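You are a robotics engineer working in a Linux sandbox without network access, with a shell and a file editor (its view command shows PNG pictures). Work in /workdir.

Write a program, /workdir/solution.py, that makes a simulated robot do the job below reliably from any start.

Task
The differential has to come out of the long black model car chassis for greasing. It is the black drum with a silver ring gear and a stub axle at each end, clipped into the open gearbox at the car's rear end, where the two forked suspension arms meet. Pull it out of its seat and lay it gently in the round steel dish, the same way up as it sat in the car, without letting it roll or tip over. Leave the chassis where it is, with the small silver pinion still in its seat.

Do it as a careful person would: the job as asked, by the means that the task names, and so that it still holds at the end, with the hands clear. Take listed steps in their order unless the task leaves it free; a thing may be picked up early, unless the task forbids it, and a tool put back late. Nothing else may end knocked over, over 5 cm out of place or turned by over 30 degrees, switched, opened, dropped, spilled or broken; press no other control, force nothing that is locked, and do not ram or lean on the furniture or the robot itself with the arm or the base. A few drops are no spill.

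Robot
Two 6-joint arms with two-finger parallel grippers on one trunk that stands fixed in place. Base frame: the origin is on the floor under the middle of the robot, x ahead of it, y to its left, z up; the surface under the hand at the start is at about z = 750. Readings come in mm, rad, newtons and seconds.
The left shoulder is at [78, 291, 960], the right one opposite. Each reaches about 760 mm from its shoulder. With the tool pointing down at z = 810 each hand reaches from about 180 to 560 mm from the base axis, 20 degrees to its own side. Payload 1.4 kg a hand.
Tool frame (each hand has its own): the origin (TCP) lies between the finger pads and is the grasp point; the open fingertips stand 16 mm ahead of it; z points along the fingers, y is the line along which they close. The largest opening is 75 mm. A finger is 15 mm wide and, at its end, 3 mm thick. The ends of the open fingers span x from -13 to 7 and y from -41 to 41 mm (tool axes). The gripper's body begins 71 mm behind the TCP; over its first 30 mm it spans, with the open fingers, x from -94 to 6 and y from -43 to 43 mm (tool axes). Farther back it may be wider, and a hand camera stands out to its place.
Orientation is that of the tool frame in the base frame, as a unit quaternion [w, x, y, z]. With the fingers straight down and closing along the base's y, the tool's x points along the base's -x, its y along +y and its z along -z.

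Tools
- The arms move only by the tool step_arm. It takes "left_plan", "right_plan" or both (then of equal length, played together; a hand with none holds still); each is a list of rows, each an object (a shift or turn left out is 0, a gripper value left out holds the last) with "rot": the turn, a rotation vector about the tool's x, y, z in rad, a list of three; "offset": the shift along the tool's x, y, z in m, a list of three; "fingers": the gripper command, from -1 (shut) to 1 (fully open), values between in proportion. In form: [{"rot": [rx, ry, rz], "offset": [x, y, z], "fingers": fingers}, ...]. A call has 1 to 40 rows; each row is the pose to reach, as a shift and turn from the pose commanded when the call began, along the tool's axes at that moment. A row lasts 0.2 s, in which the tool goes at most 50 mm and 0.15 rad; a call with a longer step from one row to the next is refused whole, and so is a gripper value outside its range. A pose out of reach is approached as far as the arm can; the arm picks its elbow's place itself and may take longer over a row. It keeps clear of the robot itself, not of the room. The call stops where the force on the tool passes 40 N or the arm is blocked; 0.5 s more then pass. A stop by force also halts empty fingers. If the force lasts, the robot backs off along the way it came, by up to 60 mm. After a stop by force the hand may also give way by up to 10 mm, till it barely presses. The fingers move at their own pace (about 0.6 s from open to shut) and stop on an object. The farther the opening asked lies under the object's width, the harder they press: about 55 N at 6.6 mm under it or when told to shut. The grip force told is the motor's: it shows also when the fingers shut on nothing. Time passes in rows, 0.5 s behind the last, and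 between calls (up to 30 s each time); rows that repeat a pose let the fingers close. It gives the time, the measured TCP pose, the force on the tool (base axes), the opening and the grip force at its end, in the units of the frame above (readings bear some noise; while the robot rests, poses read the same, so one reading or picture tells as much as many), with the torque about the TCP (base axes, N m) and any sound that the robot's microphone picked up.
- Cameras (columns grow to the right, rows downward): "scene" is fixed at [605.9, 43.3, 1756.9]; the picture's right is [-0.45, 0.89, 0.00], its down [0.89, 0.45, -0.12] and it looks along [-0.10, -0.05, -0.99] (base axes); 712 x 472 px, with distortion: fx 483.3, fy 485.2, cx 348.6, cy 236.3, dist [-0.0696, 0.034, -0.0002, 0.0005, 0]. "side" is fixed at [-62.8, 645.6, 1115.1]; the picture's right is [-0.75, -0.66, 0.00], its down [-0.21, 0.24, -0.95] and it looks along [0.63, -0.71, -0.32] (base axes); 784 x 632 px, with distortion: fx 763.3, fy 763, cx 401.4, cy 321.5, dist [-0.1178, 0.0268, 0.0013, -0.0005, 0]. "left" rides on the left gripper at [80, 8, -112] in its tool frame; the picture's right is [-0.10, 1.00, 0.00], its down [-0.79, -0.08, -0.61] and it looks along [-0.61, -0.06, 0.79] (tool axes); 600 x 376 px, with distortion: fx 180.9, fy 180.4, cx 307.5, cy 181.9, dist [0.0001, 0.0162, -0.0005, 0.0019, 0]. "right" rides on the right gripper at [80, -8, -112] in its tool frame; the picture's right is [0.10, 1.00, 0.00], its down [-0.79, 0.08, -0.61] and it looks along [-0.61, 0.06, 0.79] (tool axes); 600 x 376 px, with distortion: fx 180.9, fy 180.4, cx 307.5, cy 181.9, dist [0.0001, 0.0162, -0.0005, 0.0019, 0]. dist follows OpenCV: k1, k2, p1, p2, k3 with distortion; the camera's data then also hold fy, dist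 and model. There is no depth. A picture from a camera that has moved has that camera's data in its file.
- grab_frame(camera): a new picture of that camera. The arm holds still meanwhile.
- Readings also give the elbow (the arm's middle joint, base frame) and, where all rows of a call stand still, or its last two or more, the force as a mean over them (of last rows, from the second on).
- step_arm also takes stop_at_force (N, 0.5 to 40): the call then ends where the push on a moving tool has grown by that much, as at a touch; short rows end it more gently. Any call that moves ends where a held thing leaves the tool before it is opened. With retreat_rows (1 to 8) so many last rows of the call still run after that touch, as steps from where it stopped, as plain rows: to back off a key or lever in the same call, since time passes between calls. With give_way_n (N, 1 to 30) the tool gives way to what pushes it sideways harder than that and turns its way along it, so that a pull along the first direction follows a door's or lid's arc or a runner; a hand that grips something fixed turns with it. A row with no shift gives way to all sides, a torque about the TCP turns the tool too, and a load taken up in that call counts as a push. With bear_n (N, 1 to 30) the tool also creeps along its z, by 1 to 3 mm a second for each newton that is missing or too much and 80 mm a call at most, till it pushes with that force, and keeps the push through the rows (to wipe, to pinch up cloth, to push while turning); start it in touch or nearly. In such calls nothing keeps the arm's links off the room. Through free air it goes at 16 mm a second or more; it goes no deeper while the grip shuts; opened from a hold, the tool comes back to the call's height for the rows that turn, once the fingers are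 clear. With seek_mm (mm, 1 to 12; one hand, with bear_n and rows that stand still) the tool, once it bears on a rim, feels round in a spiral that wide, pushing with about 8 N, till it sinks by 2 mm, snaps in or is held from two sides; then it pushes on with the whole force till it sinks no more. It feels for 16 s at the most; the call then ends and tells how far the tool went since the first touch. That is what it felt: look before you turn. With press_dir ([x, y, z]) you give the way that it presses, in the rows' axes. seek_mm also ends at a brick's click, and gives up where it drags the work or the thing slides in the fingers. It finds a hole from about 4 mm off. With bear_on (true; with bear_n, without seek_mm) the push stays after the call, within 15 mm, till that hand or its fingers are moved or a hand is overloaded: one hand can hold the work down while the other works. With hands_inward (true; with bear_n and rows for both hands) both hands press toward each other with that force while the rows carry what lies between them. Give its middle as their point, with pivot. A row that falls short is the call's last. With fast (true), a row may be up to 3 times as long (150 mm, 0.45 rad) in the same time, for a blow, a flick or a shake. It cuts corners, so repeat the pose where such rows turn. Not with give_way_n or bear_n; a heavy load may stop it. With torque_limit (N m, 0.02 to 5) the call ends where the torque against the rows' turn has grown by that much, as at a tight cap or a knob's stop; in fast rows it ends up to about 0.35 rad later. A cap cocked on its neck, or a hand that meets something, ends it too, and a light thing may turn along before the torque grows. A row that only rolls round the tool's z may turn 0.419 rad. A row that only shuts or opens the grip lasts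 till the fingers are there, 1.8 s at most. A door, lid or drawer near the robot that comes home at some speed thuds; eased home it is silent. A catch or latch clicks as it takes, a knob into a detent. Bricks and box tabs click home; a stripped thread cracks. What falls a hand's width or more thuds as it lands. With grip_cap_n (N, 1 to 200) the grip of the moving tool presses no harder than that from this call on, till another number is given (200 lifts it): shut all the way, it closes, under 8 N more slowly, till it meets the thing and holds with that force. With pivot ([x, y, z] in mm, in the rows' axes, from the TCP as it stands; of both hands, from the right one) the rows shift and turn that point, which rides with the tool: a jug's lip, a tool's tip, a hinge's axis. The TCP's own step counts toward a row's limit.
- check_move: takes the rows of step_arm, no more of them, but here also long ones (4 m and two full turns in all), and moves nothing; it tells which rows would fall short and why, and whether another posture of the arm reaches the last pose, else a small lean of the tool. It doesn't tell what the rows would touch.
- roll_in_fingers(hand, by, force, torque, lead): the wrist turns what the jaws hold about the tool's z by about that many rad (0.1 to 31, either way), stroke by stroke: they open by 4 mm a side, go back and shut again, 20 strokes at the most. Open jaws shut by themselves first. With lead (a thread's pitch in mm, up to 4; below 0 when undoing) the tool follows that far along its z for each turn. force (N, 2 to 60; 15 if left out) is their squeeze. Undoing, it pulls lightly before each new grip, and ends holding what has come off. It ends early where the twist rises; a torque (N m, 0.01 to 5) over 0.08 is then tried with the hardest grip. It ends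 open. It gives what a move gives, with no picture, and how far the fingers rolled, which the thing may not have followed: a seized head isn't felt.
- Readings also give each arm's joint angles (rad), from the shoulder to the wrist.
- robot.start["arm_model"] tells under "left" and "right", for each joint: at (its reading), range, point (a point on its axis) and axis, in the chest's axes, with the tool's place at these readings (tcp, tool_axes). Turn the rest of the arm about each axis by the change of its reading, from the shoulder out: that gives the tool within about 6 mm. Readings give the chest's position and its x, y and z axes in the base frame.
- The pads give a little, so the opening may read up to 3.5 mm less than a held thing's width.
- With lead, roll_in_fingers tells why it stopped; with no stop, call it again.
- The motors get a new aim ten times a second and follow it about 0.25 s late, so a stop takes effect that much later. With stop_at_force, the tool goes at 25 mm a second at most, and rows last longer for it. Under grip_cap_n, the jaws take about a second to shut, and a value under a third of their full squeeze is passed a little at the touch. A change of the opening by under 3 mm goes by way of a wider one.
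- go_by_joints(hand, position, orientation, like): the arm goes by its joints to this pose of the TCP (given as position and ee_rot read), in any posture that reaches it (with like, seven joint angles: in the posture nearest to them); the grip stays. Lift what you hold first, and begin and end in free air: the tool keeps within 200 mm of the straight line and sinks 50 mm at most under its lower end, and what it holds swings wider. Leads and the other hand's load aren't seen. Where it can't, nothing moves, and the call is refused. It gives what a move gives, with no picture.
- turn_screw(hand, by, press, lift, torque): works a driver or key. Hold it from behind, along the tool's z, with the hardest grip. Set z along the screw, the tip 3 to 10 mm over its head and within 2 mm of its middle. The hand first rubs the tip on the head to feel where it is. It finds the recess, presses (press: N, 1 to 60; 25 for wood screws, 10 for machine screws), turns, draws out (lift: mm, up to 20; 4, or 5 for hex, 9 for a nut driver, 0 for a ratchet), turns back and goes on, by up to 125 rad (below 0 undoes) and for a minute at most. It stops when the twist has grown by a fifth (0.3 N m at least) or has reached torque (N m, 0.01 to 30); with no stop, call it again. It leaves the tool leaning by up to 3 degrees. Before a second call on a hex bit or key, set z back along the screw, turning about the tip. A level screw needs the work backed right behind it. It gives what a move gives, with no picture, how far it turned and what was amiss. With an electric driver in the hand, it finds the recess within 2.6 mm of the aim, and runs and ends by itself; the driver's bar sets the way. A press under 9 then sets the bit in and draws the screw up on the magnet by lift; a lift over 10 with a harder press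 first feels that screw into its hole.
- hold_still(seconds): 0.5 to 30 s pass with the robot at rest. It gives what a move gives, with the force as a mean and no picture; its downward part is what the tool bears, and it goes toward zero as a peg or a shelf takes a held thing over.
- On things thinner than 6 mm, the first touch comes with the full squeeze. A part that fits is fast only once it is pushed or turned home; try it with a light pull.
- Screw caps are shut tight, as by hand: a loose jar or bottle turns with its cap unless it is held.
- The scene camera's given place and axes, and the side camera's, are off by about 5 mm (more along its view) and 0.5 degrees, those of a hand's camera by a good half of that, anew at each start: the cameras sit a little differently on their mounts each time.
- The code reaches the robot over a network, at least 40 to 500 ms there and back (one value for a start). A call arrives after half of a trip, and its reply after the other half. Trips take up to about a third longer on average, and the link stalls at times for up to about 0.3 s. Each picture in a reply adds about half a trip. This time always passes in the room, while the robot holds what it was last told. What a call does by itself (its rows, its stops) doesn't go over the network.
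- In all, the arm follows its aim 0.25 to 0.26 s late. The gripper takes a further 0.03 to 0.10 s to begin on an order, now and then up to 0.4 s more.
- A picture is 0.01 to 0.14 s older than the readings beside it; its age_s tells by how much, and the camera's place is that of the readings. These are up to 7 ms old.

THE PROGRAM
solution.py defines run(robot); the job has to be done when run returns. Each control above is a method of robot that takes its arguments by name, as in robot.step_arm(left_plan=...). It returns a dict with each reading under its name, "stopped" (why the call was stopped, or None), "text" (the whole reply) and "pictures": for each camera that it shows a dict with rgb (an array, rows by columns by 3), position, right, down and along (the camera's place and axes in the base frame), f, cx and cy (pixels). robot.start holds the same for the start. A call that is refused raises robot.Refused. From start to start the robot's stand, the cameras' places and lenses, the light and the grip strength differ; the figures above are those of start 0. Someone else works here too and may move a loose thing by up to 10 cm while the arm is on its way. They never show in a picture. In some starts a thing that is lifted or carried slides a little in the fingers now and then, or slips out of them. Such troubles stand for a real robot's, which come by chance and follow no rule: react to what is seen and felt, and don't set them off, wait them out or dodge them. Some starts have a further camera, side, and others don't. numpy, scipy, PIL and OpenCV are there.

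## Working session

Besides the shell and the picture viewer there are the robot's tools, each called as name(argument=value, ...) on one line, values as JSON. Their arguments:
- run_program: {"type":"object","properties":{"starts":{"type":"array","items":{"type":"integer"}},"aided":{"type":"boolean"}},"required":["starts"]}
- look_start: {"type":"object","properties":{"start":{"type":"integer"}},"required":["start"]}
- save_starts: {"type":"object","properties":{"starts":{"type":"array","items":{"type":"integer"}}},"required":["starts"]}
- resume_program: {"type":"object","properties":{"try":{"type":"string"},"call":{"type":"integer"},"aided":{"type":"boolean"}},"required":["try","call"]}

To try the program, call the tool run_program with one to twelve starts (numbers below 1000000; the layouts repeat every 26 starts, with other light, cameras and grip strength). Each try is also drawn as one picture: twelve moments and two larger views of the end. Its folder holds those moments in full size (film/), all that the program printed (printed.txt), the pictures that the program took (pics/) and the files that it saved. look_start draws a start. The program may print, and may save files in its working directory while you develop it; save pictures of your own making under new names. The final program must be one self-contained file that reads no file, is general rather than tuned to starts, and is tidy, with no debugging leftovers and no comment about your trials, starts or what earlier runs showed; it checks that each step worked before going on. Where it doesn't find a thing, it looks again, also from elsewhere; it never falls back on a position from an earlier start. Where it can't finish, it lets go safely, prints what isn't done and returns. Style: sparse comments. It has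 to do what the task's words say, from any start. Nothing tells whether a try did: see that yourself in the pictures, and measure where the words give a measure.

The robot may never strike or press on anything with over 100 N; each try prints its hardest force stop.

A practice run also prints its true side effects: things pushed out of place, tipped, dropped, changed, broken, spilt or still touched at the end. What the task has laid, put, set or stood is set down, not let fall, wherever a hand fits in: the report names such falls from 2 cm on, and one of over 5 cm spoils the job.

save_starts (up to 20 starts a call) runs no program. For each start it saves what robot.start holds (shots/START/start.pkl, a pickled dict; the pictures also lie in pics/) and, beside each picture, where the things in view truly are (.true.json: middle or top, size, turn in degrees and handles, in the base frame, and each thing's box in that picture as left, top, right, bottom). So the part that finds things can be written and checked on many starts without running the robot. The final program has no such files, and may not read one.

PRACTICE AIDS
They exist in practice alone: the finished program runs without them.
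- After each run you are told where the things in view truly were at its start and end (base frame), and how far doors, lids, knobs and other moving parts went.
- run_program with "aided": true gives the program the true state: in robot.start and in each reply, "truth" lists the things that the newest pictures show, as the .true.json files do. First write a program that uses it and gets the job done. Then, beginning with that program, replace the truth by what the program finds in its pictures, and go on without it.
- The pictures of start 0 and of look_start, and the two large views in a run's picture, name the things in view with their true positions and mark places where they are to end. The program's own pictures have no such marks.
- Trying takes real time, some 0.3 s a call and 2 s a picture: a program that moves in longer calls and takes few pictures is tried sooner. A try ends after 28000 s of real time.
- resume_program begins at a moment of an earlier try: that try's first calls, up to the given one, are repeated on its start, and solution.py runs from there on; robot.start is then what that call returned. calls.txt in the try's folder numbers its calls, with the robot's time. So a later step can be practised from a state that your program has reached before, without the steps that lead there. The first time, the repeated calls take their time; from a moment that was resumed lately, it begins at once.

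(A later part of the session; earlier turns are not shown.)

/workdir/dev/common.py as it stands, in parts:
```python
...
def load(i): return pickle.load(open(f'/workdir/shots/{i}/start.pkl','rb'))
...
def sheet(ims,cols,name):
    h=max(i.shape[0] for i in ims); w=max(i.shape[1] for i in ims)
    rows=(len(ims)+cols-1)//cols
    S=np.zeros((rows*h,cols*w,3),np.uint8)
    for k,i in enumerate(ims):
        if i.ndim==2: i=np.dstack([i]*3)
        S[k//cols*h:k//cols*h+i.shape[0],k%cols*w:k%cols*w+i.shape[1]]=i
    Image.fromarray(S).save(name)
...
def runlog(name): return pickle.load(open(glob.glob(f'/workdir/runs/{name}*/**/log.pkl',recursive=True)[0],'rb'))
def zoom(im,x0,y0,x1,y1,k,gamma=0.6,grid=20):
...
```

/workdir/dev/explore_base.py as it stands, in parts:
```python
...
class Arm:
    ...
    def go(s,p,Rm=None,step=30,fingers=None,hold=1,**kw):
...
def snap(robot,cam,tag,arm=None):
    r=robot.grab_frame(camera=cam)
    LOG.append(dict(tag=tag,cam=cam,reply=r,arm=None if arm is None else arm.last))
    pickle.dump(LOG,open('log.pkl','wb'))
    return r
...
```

```bash
cd /workdir/dev; cat > kin.py <<'E'
from common import *
from scipy.spatial.transform import Rotation as Rot
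def fk(m,q):
    T=np.eye(4)
    for i in range(7):
        a=np.array(m['axis'][i],float)
        if not a.any(): continue
        a/=np.linalg.norm(a)
        Rm=Rot.from_rotvec(a*(q[i]-m['at'][i])).as_matrix(); p=np.array(m['point'][i])
        J=np.eye(4); J[:3,:3]=Rm; J[:3,3]=p-Rm@p; T=T@J
    E=np.eye(4); E[:3,:3]=np.array(m['tool_axes']).T; E[:3,3]=m['tcp']
    T=T@E; T[2,3]+=960; return T
def ik(m,p,Rm,q0=None):
    from scipy.optimize import least_squares
    def r(q):
        T=fk(m,q); return np.r_[T[:3,3]-p,200*Rot.from_matrix(T[:3,:3]@Rm.T).as_rotvec(),q[2]]
    s=least_squares(r,m['at'] if q0 is None else q0); return s.x,np.linalg.norm(s.fun)
DOWN=np.array([[-1.,0,0],[0,1,0],[0,0,-1]])
def R(ax,deg): return Rot.from_euler(ax,deg,degrees=True).as_matrix()
if __name__=='__main__':
    m=load(2)['arm_model']['left']
    print(fk(m,[0.565, 1.208, 0.0, 0.49, 1.292, 1.574, 0.564]).round(2))
    for p in ([456,22,832],[456,72,832],[456,22,795]):
        for lean in (0,10,20,30):
            q,e=ik(m,np.array(p),R('y',-lean)@DOWN); print(p,lean,q.round(2),round(e,1))
    L=runlog('003_start2'); ims=[]
    for e in L:
        if e['tag'] in('v2','v3','v4','v5','r1','r2'): ims.append((255*(e['reply']['pictures'][e['cam']]['rgb']/255.)**.6).astype(np.uint8))
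    sheet(ims,3,'a.png')
E
python3 kin.py
```

```text
[[-9.9000e-01  1.0000e-02  1.3000e-01  4.8431e+02]
 [-0.0000e+00  1.0000e+00 -8.0000e-02  3.8100e+00]
 [-1.3000e-01 -8.0000e-02 -9.9000e-01  8.3888e+02]
 [ 0.0000e+00  0.0000e+00  0.0000e+00  1.0000e+00]]
[456, 22, 832] 0 [0.56 1.24 0.   0.47 1.44 1.57 0.56] 0.0
[456, 22, 832] 10 [0.6  0.95 0.   1.   1.04 1.67 0.59] 0.0
[456, 22, 832] 20 [ 0.63  0.79 -0.    1.3   0.76  1.77  0.6 ] 0.0
[456, 22, 832] 30 [ 0.67  0.68 -0.    1.54  0.5   1.89  0.6 ] 0.0
[456, 72, 832] 0 [0.48 1.02 0.   0.9  1.23 1.57 0.48] 0.0
[456, 72, 832] 10 [0.51 0.83 0.   1.24 0.93 1.66 0.5 ] 0.0
[456, 72, 832] 20 [ 0.54  0.68 -0.    1.5   0.66  1.75  0.51] 0.0
[456, 72, 832] 30 [ 0.58  0.57 -0.    1.72  0.4   1.85  0.51] 0.0
[456, 22, 795] 0 [0.56 1.23 0.   0.64 1.28 1.57 0.56] 0.0
[456, 22, 795] 10 [0.6  0.99 0.   1.08 0.93 1.67 0.59] 0.0
[456, 22, 795] 20 [0.63 0.85 0.   1.36 0.65 1.77 0.6 ] 0.0
[456, 22, 795] 30 [ 0.67  0.74 -0.    1.59  0.38  1.89  0.6 ] 0.0
```

View /workdir/dev/a.png

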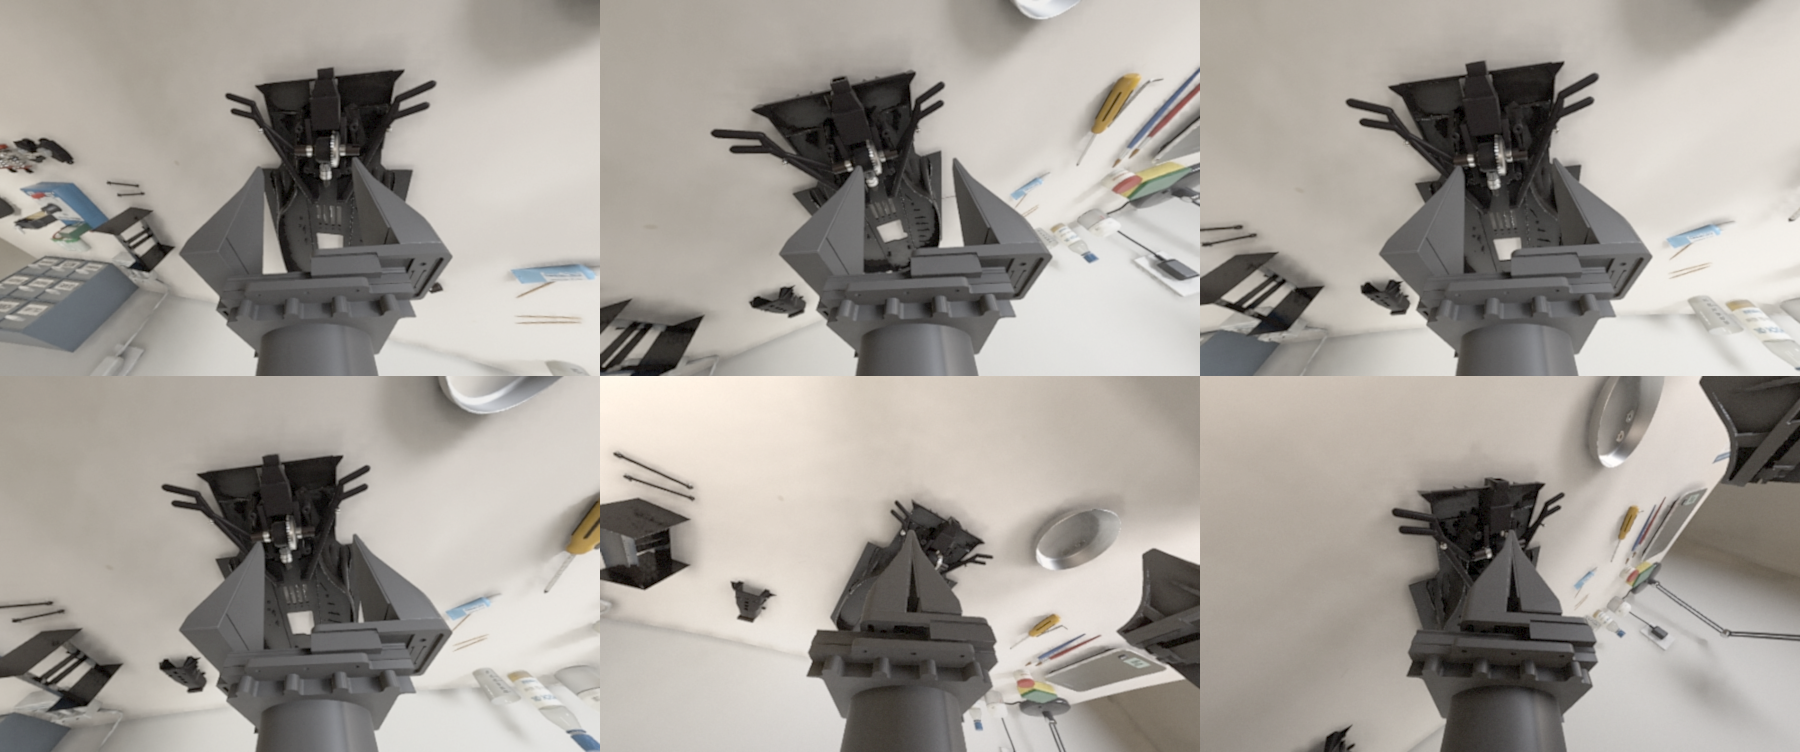

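```bash
cd /workdir; cat dev/explore_base.py > solution.py; cat >> solution.py <<'E'
def run(robot):
    D=np.array(T(robot.start,'differential')['centre'])
    L=Arm(robot,'left'); Rr=Arm(robot,'right')
    Rr.go([260,-230,900],DOWN)
    def show(): print('     ',L.last['left_joint angles'],L.last['left_ft_torque'],[l for l in L.last['text'].split('\n') if 'reach' in l or 'short' in l])
    for lean in (20,12,8,6,4,2,0):
        L.go(D+[0,0,65],R('y',-lean)@DOWN,hold=3); show()
    snap(robot,'side','s',L)
    for lean in (10,20):
        L.go(D+[0,0,65],R('y',-lean)@DOWN,hold=3); show()
    r=robot.check_move(left_plan=[dict(offset=[0,0,0.01])]); print(r)
    r=robot.check_move(left_plan=[dict(offset=[-0.2,0,0.01])]); print(r['text'])
E
```

```text
(no output)
```

run_program(starts=[2], aided=true)

```text
start 2: the program ran to its end; ended at 19 s after 13 calls; force stops 1, the hardest at 40 N; side effects: none; picture: runs/004_start2/film.png
truly, at the start (base frame, mm): model car chassis middle [642.0, 20.0, 766.0], turned -90.0 degrees; steel parts dish middle [330.0, 200.0, 760.0], turned -90.0 degrees; steel washer middle [327.0, 226.0, 755.0], turned -50.0 degrees; steel washer middle [348.0, 222.0, 755.0], turned -90.0 degrees; right suspension arm middle [452.0, -29.0, 779.0], turned to -0.0 degrees (shut 0.0, open 22.0); left suspension arm middle [453.0, 67.0, 777.0], turned to -0.0 degrees (shut 0.0, open 22.0); differential middle [456.0, 22.0, 782.0], turned -90.0 degrees; crown gear middle [456.0, 25.0, 782.0], turned to -0.0 degrees (shut 0.0, open 360.0); pinion shaft middle [481.0, 21.0, 782.0], turned to -0.0 degrees (shut 0.0, open 360.0); pinion in its bearings middle [482.0, 21.0, 782.0], turned -90.0 degrees; small screwdriver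 middle [536.0, 364.0, 758.0], turned 7.0 degrees; 2 mm black hex key middle [600.0, 125.0, 751.0], turned -102.0 degrees; 3 mm silver hex key middle [512.0, 409.0, 751.0], turned -10.0 degrees; white cap middle [610.0, 311.0, 758.0], turned 39.0 degrees; drive shaft middle [528.0, -340.0, 753.0], turned -94.0 degrees; wheel nut middle [465.0, -415.0, 780.0], turned -70.0 degrees
truly, at the end (base frame, mm): model car chassis middle [644.0, 18.0, 766.0], turned -89.0 degrees; steel parts dish middle [330.0, 200.0, 760.0], turned -90.0 degrees; crown gear middle [458.0, 20.0, 782.0], turned to -0.0 degrees (shut 0.0, open 360.0); right suspension arm middle [454.0, -33.0, 779.0], turned to -0.0 degrees (shut 0.0, open 22.0); left suspension arm middle [454.0, 62.0, 777.0], turned to -0.0 degrees (shut 0.0, open 22.0); 2 mm black hex key middle [600.0, 125.0, 751.0], turned -102.0 degrees; drive cup middle [704.0, 182.0, 756.0], turned 47.0 degrees; steel washer middle [348.0, 222.0, 755.0], turned -90.0 degrees; steel washer middle [327.0, 226.0, 755.0], turned -50.0 degrees; wheel nut middle [465.0, -415.0, 780.0], turned -70.0 degrees; thread lock tube middle [629.0, 288.0, 756.0], turned 39.0 degrees; hub carrier middle [468.0, -414.0, 766.0], turned -70.0 degrees; drive shaft middle [528.0, -340.0, 753.0], turned -94.0 degrees; white cap middle [610.0, 311.0, 758.0], turned 39.0 degrees; wheel nut middle [465.0, -460.0, 780.0], turned -120.0 degrees; cocktail stick middle [673.0, 292.0, 751.0], turned -18.0 degrees
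truly, parts that move: right suspension arm turns from 0 (shut) to 22 (open) degrees: -0 at the start, -0 to -0 on the way, -0 at the end; left suspension arm turns from 0 (shut) to 22 (open) degrees: -0 at the start, -0 to -0 on the way, -0 at the end; crown gear turns from 0 (shut) to 360 (open) degrees: -0 at the start, -0 to -0 on the way, -0 at the end; pinion shaft turns from 0 (shut) to 360 (open) degrees: -0 at the start, -0 to -0 on the way, -0 at the end
 760.0], 'size': [104.0, 101.0, 21.0], 'yaw': -90.0, 'tilt': 0, 'foot_top_z': [750.0, 771.0]}, {'name': 'pinion in its bearings', 'centre': [484.0, 16.0, 782.0], 'size': [11.0, 9.0, 11.0], 'yaw': -89.0, 'tilt': 0, 'foot_top_z': [776.0, 788.0]}, {'name': 'pinion shaft', 'centre': [483.0, 16.0, 782.0], 'moves': 'turns', 'axis': [1.0, 0.02, 0.0], 'pivot': [499.0, 17.0, 782.0], 'now': -0.0, 'shut_open': [0.0, 360.0]}, {'name': 'differential', 'centre': [458.0, 17.0, 782.0], 'size': [36.0, 12.0, 12.0], 'yaw': -89.0, 'tilt': 0, 'foot_top_z': [776.0, 788.0]}, {'name': 'crown gear', 'centre': [458.0, 20.0, 782.0], 'handles': [[458.0, 17.0, 794.0]], 'moves': 'turns', 'axis': [0.02, -1.0, 0.0], 'pivot': [458.0, 17.0, 782.0], 'now': -0.0, 'shut_open': [0.0, 360.0]}, {'name': 'right suspension arm', 'centre': [454.0, -33.0, 779.0], 'handles': [[411.0, -69.0, 786.0]], 'moves': 'turns', 'axis': [-1.0, -0.05, -0.02], 'pivot': [470.0, -6.0, 769.0], 'now': -0.0, 'shut_open': [0.0, 22.0]}, {'name': 'left suspension arm', 'centre': [454.0, 62.0, 777.0], 'handles': [[414.0, 95.0, 782.0]], 'moves': 'turns', 'axis': [1.0, -0.08, 0.03], 'pivot': [469.0, 40.0, 769.0], 'now': -0.0, 'shut_open': [0.0, 22.0]}, {'name': '2 mm black hex key', 'centre': [600.0, 125.0, 751.0], 'size': [53.0, 18.0, 2.0], 'yaw': -102.0, 'tilt': 0, 'foot_top_z':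 [750.0, 752.0]}, {'name': 'drive cup', 'centre': [704.0, 182.0, 756.0], 'size': [12.0, 12.0, 18.0], 'yaw': 47.0, 'tilt': 90, 'foot_top_z': [748.0, 765.0]}, {'name': 'steel washer', 'centre': [348.0, 222.0, 755.0], 'size': [11.0, 13.0, 1.0], 'yaw': -90.0, 'tilt': 0, 'foot_top_z': [754.0, 755.0]}, {'name': 'wheel nut', 'centre': [465.0, -415.0, 780.0], 'size': [8.0, 9.0, 5.0], 'yaw': -70.0, 'tilt': 0, 'foot_top_z': [777.0, 782.0]}, {'name': 'steel washer', 'centre': [327.0, 226.0, 755.0], 'size': [11.0, 13.0, 1.0], 'yaw': -50.0, 'tilt': 0, 'foot_top_z': [754.0, 755.0]}, {'name': 'hub carrier', 'centre': [468.0, -414.0, 766.0], 'size': [20.0, 46.0, 33.0], 'yaw': -70.0, 'tilt': 0, 'foot_top_z': [750.0, 783.0]}, {'name': 'thread lock tube', 'centre': [629.0, 288.0, 756.0], 'size': [22.0, 14.0, 70.0], 'yaw': 39.0, 'tilt': 86, 'foot_top_z': [744.0, 769.0]}, {'name': 'drive shaft', 'centre': [528.0, -340.0, 753.0], 'size': [64.0, 10.0, 6.0], 'yaw': -94.0, 'tilt': 0, 'foot_top_z': [750.0, 756.0]}], 'pictures': {}}
left hand would fall short: row 1 (row 1: the arm is stretched; short by 106.0 mm and 0.0 rad; no clear posture reaches the last pose from here)
```

```bash
cd /workdir; cut -c1-250 runs/004_start2/printed.txt | head -24; cd dev; python3 -c "
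from common import *
L=runlog('004'); print(L[0]['arm']['text'])
Image.fromarray(zoom(L[0]['reply']['pictures']['side']['rgb'],0,0,784,632,1.6,grid=0)).save('a.png')"
```

```text
right cmd [ 260. -230.  900.] err [ 0.   1.  -1.6] rot [-0.2  0.5 -0.2] F [3.3, 1.5, 0.5] gap 75.0 0.1 None []
left cmd [456.  22. 847.] err [0.1 0.4 3.7] rot [-0.5 -0.   0. ] F [0.4, 0.4, -0.2] gap 75.0 0.0 None []
      [0.628, 0.768, 0.0, 1.272, 0.812, 1.766, 0.6] [-0.01, 0.07, -0.06] []
left cmd [456.  22. 847.] err [-0.6 -0.5  3.1] rot [-0.4 -0.6  0.1] F [-5.7, 3.1, -0.7] gap 75.0 0.0 None []
      [0.604, 0.887, 0.0, 1.051, 1.018, 1.689, 0.593] [-0.02, -0.1, 0.03] []
left cmd [456.  22. 847.] err [-1.4  0.1  1.9] rot [-0.1 -0.4  0.2] F [-9.5, 5.3, -1.7] gap 75.0 0.0 None []
      [0.59, 0.969, 0.0, 0.906, 1.143, 1.651, 0.588] [-0.02, -0.05, 0.0] []
left cmd [456.  22. 847.] err [-0.3 -0.6  4.3] rot [-0.1 -0.8 -0.1] F [-6.7, 4.8, -0.8] gap 75.0 0.1 None []
      [0.586, 1.012, 0.0, 0.817, 1.213, 1.634, 0.581] [0.02, -0.1, 0.02] []
left cmd [456.  22. 847.] err [ 0.2 -0.6  2.9] rot [-0.  -0.7  0.1] F [0.0, 0.1, 0.8] gap 75.0 0.1 None []
      [0.579, 1.073, 0.0, 0.709, 1.29, 1.616, 0.578] [0.04, -0.05, 0.01] []
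left cmd [456.  22. 847.] err [ 16.  -12.1   5.8] rot [-2.8 -5.   0.2] F [-12.3, 7.4, -2.8] gap 75.0 0.0 None []
      [0.574, 1.124, 0.0, 0.6, 1.29, 1.597, 0.576] [-0.27, -0.5, 0.02] []
left cmd [456.  22. 847.] err [ 45.9 -29.4 -24.1] rot [ -6.3 -10.9   0.3] F [-18.5, 11.5, -6.8] gap 75.0 0.0 stopped in row 3 (left hand): the force on the tool passed its limit at 40 N (the readings are from after the stop); the commanded pose is no
      [0.567, 1.248, 0.0, 0.478, 1.197, 1.581, 0.572] [0.07, 0.01, -0.06] []
left cmd [456.  22. 847.] err [ 41.9 -26.  -37. ] rot [-5.1 -9.   0.1] F [12.3, -8.0, -1.8] gap 75.0 0.1 None []
      [0.597, 1.009, 0.0, 1.0, 0.81, 1.684, 0.59] [0.01, 0.09, -0.03] []
left cmd [456.  22. 847.] err [ 48.8 -30.8 -22.5] rot [ -6.8 -11.3   0.4] F [6.4, -4.3, -0.5] gap 75.0 0.0 None []
      [0.63, 0.838, 0.0, 1.312, 0.476, 1.794, 0.599] [-0.01, 0.03, 0.02] []
{'stopped': None, 'text': 'every row is in reach', 'every row is in reach': '', 'truth': [{'name': 'model car chassis', 'centre': [644.0, 18.0, 766.0], 'size': [185.0, 508.0, 32.0], 'yaw': -89.0, 'tilt': 0, 'foot_top_z': [750.0, 782.0]}, {'name': 'st
left hand would fall short: row 1 (row 1: the arm is stretched; short by 106.0 mm and 0.0 rad; no clear posture reaches the last pose from here)
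clock: 14.3
left_position: [501.9, -7.4, 822.9]
left_ee_rot: [0.095, -0.003, 0.994, -0.055]
left_ft_force: [-18.5, 11.5, -6.8]
left_mean force: [-28.98, 17.89, -10.09]
left_ft_torque: [0.07, 0.01, -0.06]
left_finger_gap: 75.0
left_grip_force: 0.0
left_joint angles: [0.567, 1.248, 0.0, 0.478, 1.197, 1.581, 0.572]
left_elbow: [288.1, 154.7, 1044.1]
right_position: [259.2, -229.3, 897.9]
right_ee_rot: [-0.005, 0.002, 1.0, -0.003]
right_ft_force: [-0.2, 0.4, 0.2]
right_mean force: [2.52, 0.8, -0.57]
right_ft_torque: [0.01, 0.01, -0.02]
right_finger_gap: 75.0
right_grip_force: 0.1
right_joint angles: [0.283, -0.003, 0.0, 2.164, 0.993, 1.573, 0.286]
right_elbow: [78.1, -295.1, 1224.0]
left joints allow a turn about the tool's z of: [0.0, -1.396]
chest position: [0.1, 0.2, 959.9]
chest axes: [[1.0, 0.0, 0.0], [0.0, 1.0, 0.0], [0.0, 0.0, 1.0]]
stops so far: 1, the hardest at 40 N
stopped in row 3 (left hand): the force on the tool passed its limit at 40 N (the readings are from after the stop); the commanded pose is now the measured one
```

View /workdir/dev/a.png

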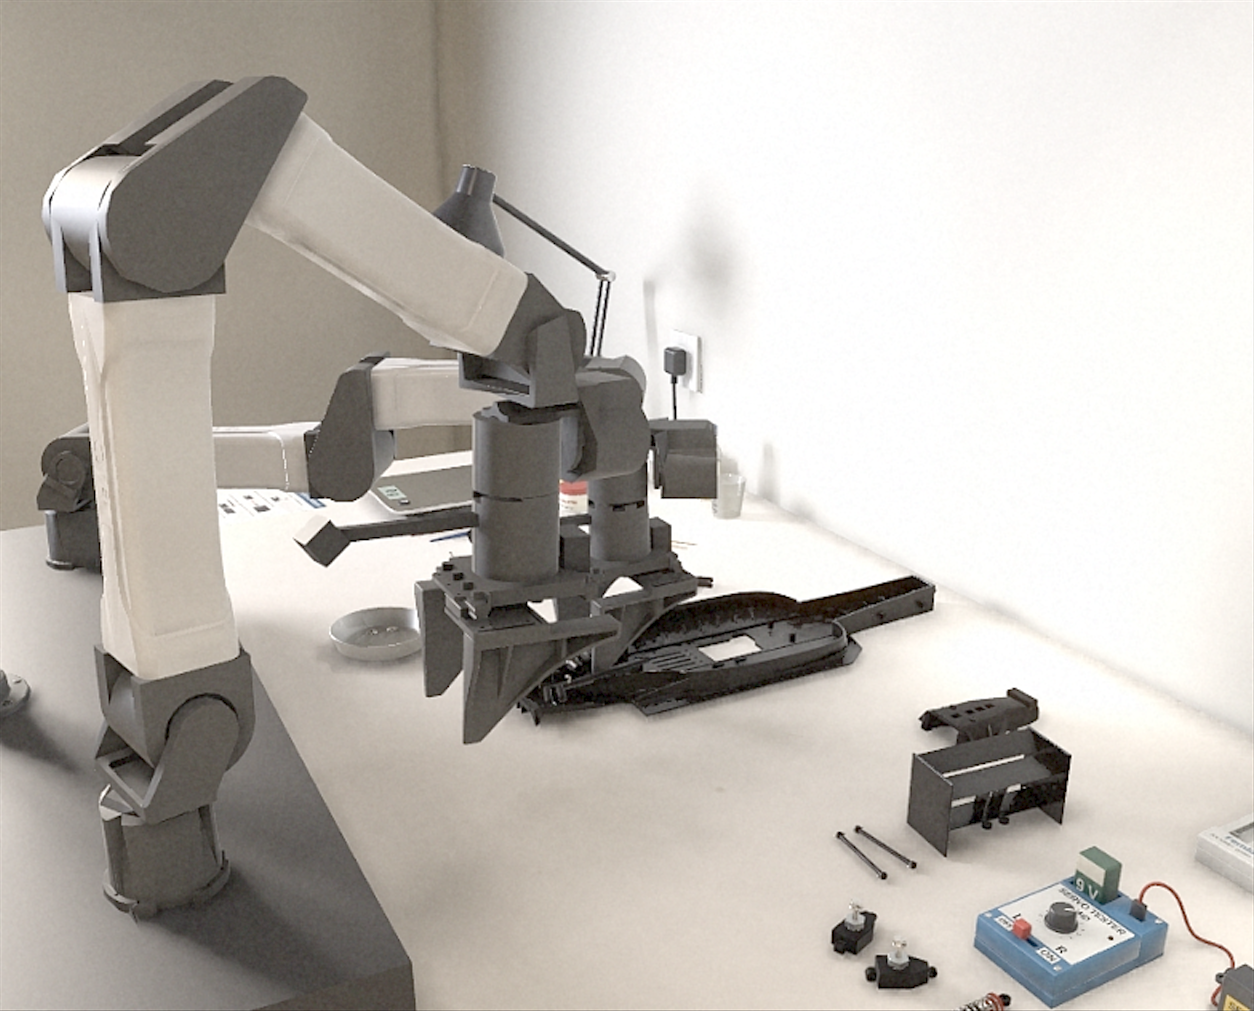

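```bash
cd /workdir/dev; cat > trk.py <<'E'
import numpy as np, cv2
from scipy.spatial.transform import Rotation as Rot
from scipy.ndimage import map_coordinates
def pose(Rm=None,p=(0,0,0)):
    T=np.eye(4); T[:3,3]=p
    if Rm is not None: T[:3,:3]=Rm
    return T
inv=np.linalg.inv
def ap(T,P): return np.asarray(P,float)@T[:3,:3].T+T[:3,3]
def twist(x): return pose(Rot.from_rotvec(x[:3]).as_matrix(),x[3:6])
def untwist(T): return np.r_[Rot.from_matrix(T[:3,:3]).as_rotvec(),T[:3,3]]
def qpose(r,side):
    q=r[side+'_ee_rot']; return pose(Rot.from_quat([q[1],q[2],q[3],q[0]]).as_matrix(),r[side+'_position'])
class View:
    def __init__(s,c):
        s.c=c; s.rgb=c['rgb']
        A=np.array([c['right'],c['down'],c['along']],float).T
        s.T=pose(Rot.from_matrix(A).as_matrix(),c['position'])
        s.g=cv2.GaussianBlur(c['rgb'].astype(np.float32).mean(2),(0,0),0.6)
        s.f=c['f']; s.white=np.percentile(s.g,70)
    def px(s,P):
        c=s.c; z=np.maximum(P[...,2],1); x=P[...,0]/z; y=P[...,1]/z
        k1,k2,p1,p2,k3=c['dist']; r=x*x+y*y; g=1+k1*r+k2*r*r+k3*r**3
        return np.stack([c['f']*(x*g+2*p1*x*y+p2*(r+2*x*x))+c['cx'],c['fy']*(y*g+p1*(r+2*y*y)+2*p2*x*y)+c['cy']],-1)
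    def at(s,uv,im=None):
        return map_coordinates(s.g if im is None else im,[uv[...,1],uv[...,0]],order=1,cval=np.nan)
def sample(segs,step=2.5,trim=1.5):
    P=[];Tn=[];Rr=[];I=[];U=[]
    for i,s in enumerate(segs):
        a,b=np.array(s[:3]),np.array(s[3:6]); L=np.linalg.norm(b-a); n=max(2,int((L-2*trim)/step)+1)
        for u in np.linspace(trim/L,1-trim/L,n): P.append(a+u*(b-a)); Tn.append((b-a)/L); Rr.append(s[6]); I.append(i); U.append(u)
    return np.array(P),np.array(Tn),np.array(Rr),np.array(I),np.array(U)
def edges(v,T,P,Tn,Rr):
    """image place and outward normal"""
    C=ap(T,P); uv=v.px(C); t=v.px(ap(T,P+Tn))-uv; t/=np.linalg.norm(t,axis=1,keepdims=True)+1e-9
    n=np.stack([t[:,1],-t[:,0]],1)
    side=np.cross(Tn@T[:3,:3].T,C); side/=np.linalg.norm(side,axis=1,keepdims=True)+1e-9
    return v.px(C+side*Rr[:,None]),n
def search(v,uv,n,reach,ratio=0.55,hide=None):
    s=np.arange(-reach-2,reach+2.01,0.5)
    prof=v.at(uv[:,None]+n[:,None]*s[None,:,None])
    ok=~np.isnan(prof).any(1); prof=np.nan_to_num(prof)
    lo,hi=prof[:,:-8],prof[:,8:]; grad=prof[:,5:-3]-prof[:,3:-5]
    good=(lo<ratio*hi)&(hi>0.45*v.white)
    sc=np.where(good,grad,0)*np.exp(-0.5*(s[4:-4]/(1.0*reach))**2); k=sc.argmax(1); i=np.arange(len(uv))
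    ok&=(sc[i,k]>0.08*v.white)&(k>0)&(k<sc.shape[1]-1)
    w=prof[i[:,None],k[:,None]+np.arange(9)]
    d=np.maximum(np.diff(w,axis=1),0)**2
    off=s[k+4]+(d*(np.arange(8)-3.5)*0.5).sum(1)/(d.sum(1)+1e-9)
    if hide is not None: ok&=np.nan_to_num(v.at(uv,hide),nan=1)<0.5
    return uv+n*off[:,None],ok
def fit(v,T0,M,reaches=(8,5,3,2,2),sig=(0.1,0.1,0.1,30,30,30),ratio=0.55,hide=None,Tp=None):
    """T0: object in camera"""
    Tp=T0 if Tp is None else Tp
    x=np.r_[untwist(inv(Tp)@T0),0.]; W=np.diag(1/np.r_[sig,0.3]**2)
    for reach in reaches:
        uv,n=edges(v,Tp@twist(x),*M[:3]); q,ok=search(v,uv,n,reach,ratio,hide)
        def res(x): return ((edges(v,Tp@twist(x),*M[:3])[0]-q)*n).sum(1)[ok]+x[6]
        r=res(x); E=np.diag([1e-4]*3+[1e-2]*4); J=np.stack([(res(x+e)-r)/e.sum() for e in E],1)
        dx=np.zeros(7)
        for c in (reach*0.6,reach*0.3,reach*0.2,reach*0.2):
            w=1/(1+((r+J@dx)/c)**2)**2/0.7**2; H=J.T@(J*w[:,None])+W
            dx=-np.linalg.solve(H,J.T@(w*r)+W@x)
        x=x+dx
    r=res(x); full=np.full(len(uv),np.nan); full[ok]=r
    return Tp@twist(x),dict(r=full,q=q,n=n,ok=ok,bias=x[6],inl=np.abs(np.nan_to_num(full,nan=9))<0.8,cov=inv(H))
def coarse(v,T0,M,span=36,yaws=range(-8,9,2),scales=(0.9,0.95,1,1.05,1.1)):
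    L=np.log(np.clip(cv2.GaussianBlur(v.g,(0,0),1.0),0.15*v.white,0.7*v.white))
    L=cv2.copyMakeBorder(L,*[span+400]*4,cv2.BORDER_REPLICATE); best=(-1e9,)
    for yw in yaws:
        for sc in scales:
            T=T0@twist([0,0,np.radians(yw),0,0,0]); T[:3,3]*=sc
            uv,n=edges(v,T,*[m[::2] for m in M[:3]]); S=np.zeros((2*span+1,)*2,np.float32)
            keep=(np.abs(uv-[300,188])<600).all(1)&(np.abs(uv[:,1]-188)<500)
            for sg in (1,-1):
                for a,b in np.round(uv+sg*1.5*n).astype(int)[keep]+400: S+=sg*L[b:b+2*span+1,a:a+2*span+1]
            _,m,_,at=cv2.minMaxLoc(S)
            if m>best[0]: best=(m,T,np.array(at)-span)
    _,T,d=best; T=T.copy(); T[:2,3]+=d*T[2,3]/v.f
    return T
def draw(v,T,M,info=None,box=(150,10,470,270),k=3):
    x0,y0,x1,y1=box
    o=cv2.warpAffine(v.rgb,np.array([[k,0,-x0*k],[0,k,-y0*k]],float),((x1-x0)*k,(y1-y0)*k),flags=cv2.INTER_CUBIC)
    o=(255*(o/255.)**0.6).astype(np.uint8); uv,n=edges(v,T,*M[:3])
    for i,p in enumerate(uv):
        col=(0,255,0) if info is None or info['inl'][i] else (255,0,0)
        if abs(p).max()<2000: cv2.circle(o,tuple(int(a*16) for a in (p-[x0,y0])*k),20,col,-1,cv2.LINE_AA,4)
    return o
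E
cat > model0.py <<'E'
from common import *; from trk import *
X,C=pickle.load(open('ba0.pkl','rb'))
def seg(a,b,r=0): 
    a=X[a] if isinstance(a,str) else a; b=X[b] if isinstance(b,str) else b
    return list(a)+list(b)+[r]
def mix(a,b,u): return X[a]+u*(X[b]-X[a])
S=[]
# seen from above, the bright side lies to the left of a->b
S+=[seg((-61,-54,-15),(-61,-12,-15)),seg((-61,12,-15),(-61,52,-15)),seg('tR','tL')]
S+=[seg('dL',(-49,54.5,-15)),seg((-49,-58.5,-15),'dR')]
S+=[seg((-47,54.5,-16),(-34,55,-20)),seg((-34,-59,-20),(-47,-58.5,-16))]
S+=[seg((0,56.8,-30.5),'nL1'),seg('nL1','nL2'),seg('nL2','wL'),seg('wL',mix('wL','wfL',.4)),seg(mix('wL','wfL',.4),'wfL')]
S+=[seg('nR1',(5,-60.3,-30.9)),seg('nR2','nR1'),seg('wR','nR2'),seg(mix('wR','wfR',.4),'wR'),seg('wfR',mix('wR','wfR',.4))]
for a,b in (('fL1','gL1'),('fL2','gL2'),('fR1','gR1'),('fR2','gR2')):
    e=mix(a,b,.85); S+=[seg(a,e,2.2),seg(e,a,2.2)]
S+=[seg((152,17,-31),(152,-23,-31)),seg((152,-23,-31),(203,-23,-31)),seg((198,17,-31),(152,17,-31))]
S=np.array(S,float); np.save('S0.npy',S)
M=sample(S)
ims=[]
for t in ('h45','fwd','h120','yaw45'):
    v=View(C[t]); T,info=fit(v,inv(v.T),M,reaches=(3,2,2)); print(t,info['inl'].mean(),untwist(v.T@T).round(3),info['bias'])
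    ims.append(draw(v,T,M,info,box=(130,10,450,270)))
sheet(ims,2,'a.png')
E
python3 model0.py
```

```text
h45 0.4137055837563452 [-1.000e-03  2.100e-02 -0.000e+00 -1.870e-01  4.100e-02  1.732e+00] 0.1497458770422713
fwd 0.5355329949238579 [ 0.002  0.015 -0.001  0.571 -0.102  0.478] 0.2546765711042462
h120 0.7715736040609137 [ 0.002  0.007 -0.     0.167 -0.186  0.657] 0.2090763611707475
yaw45 0.6269035532994924 [ 0.     0.008 -0.002  0.118 -0.096  0.536] 0.3566830549555696
```

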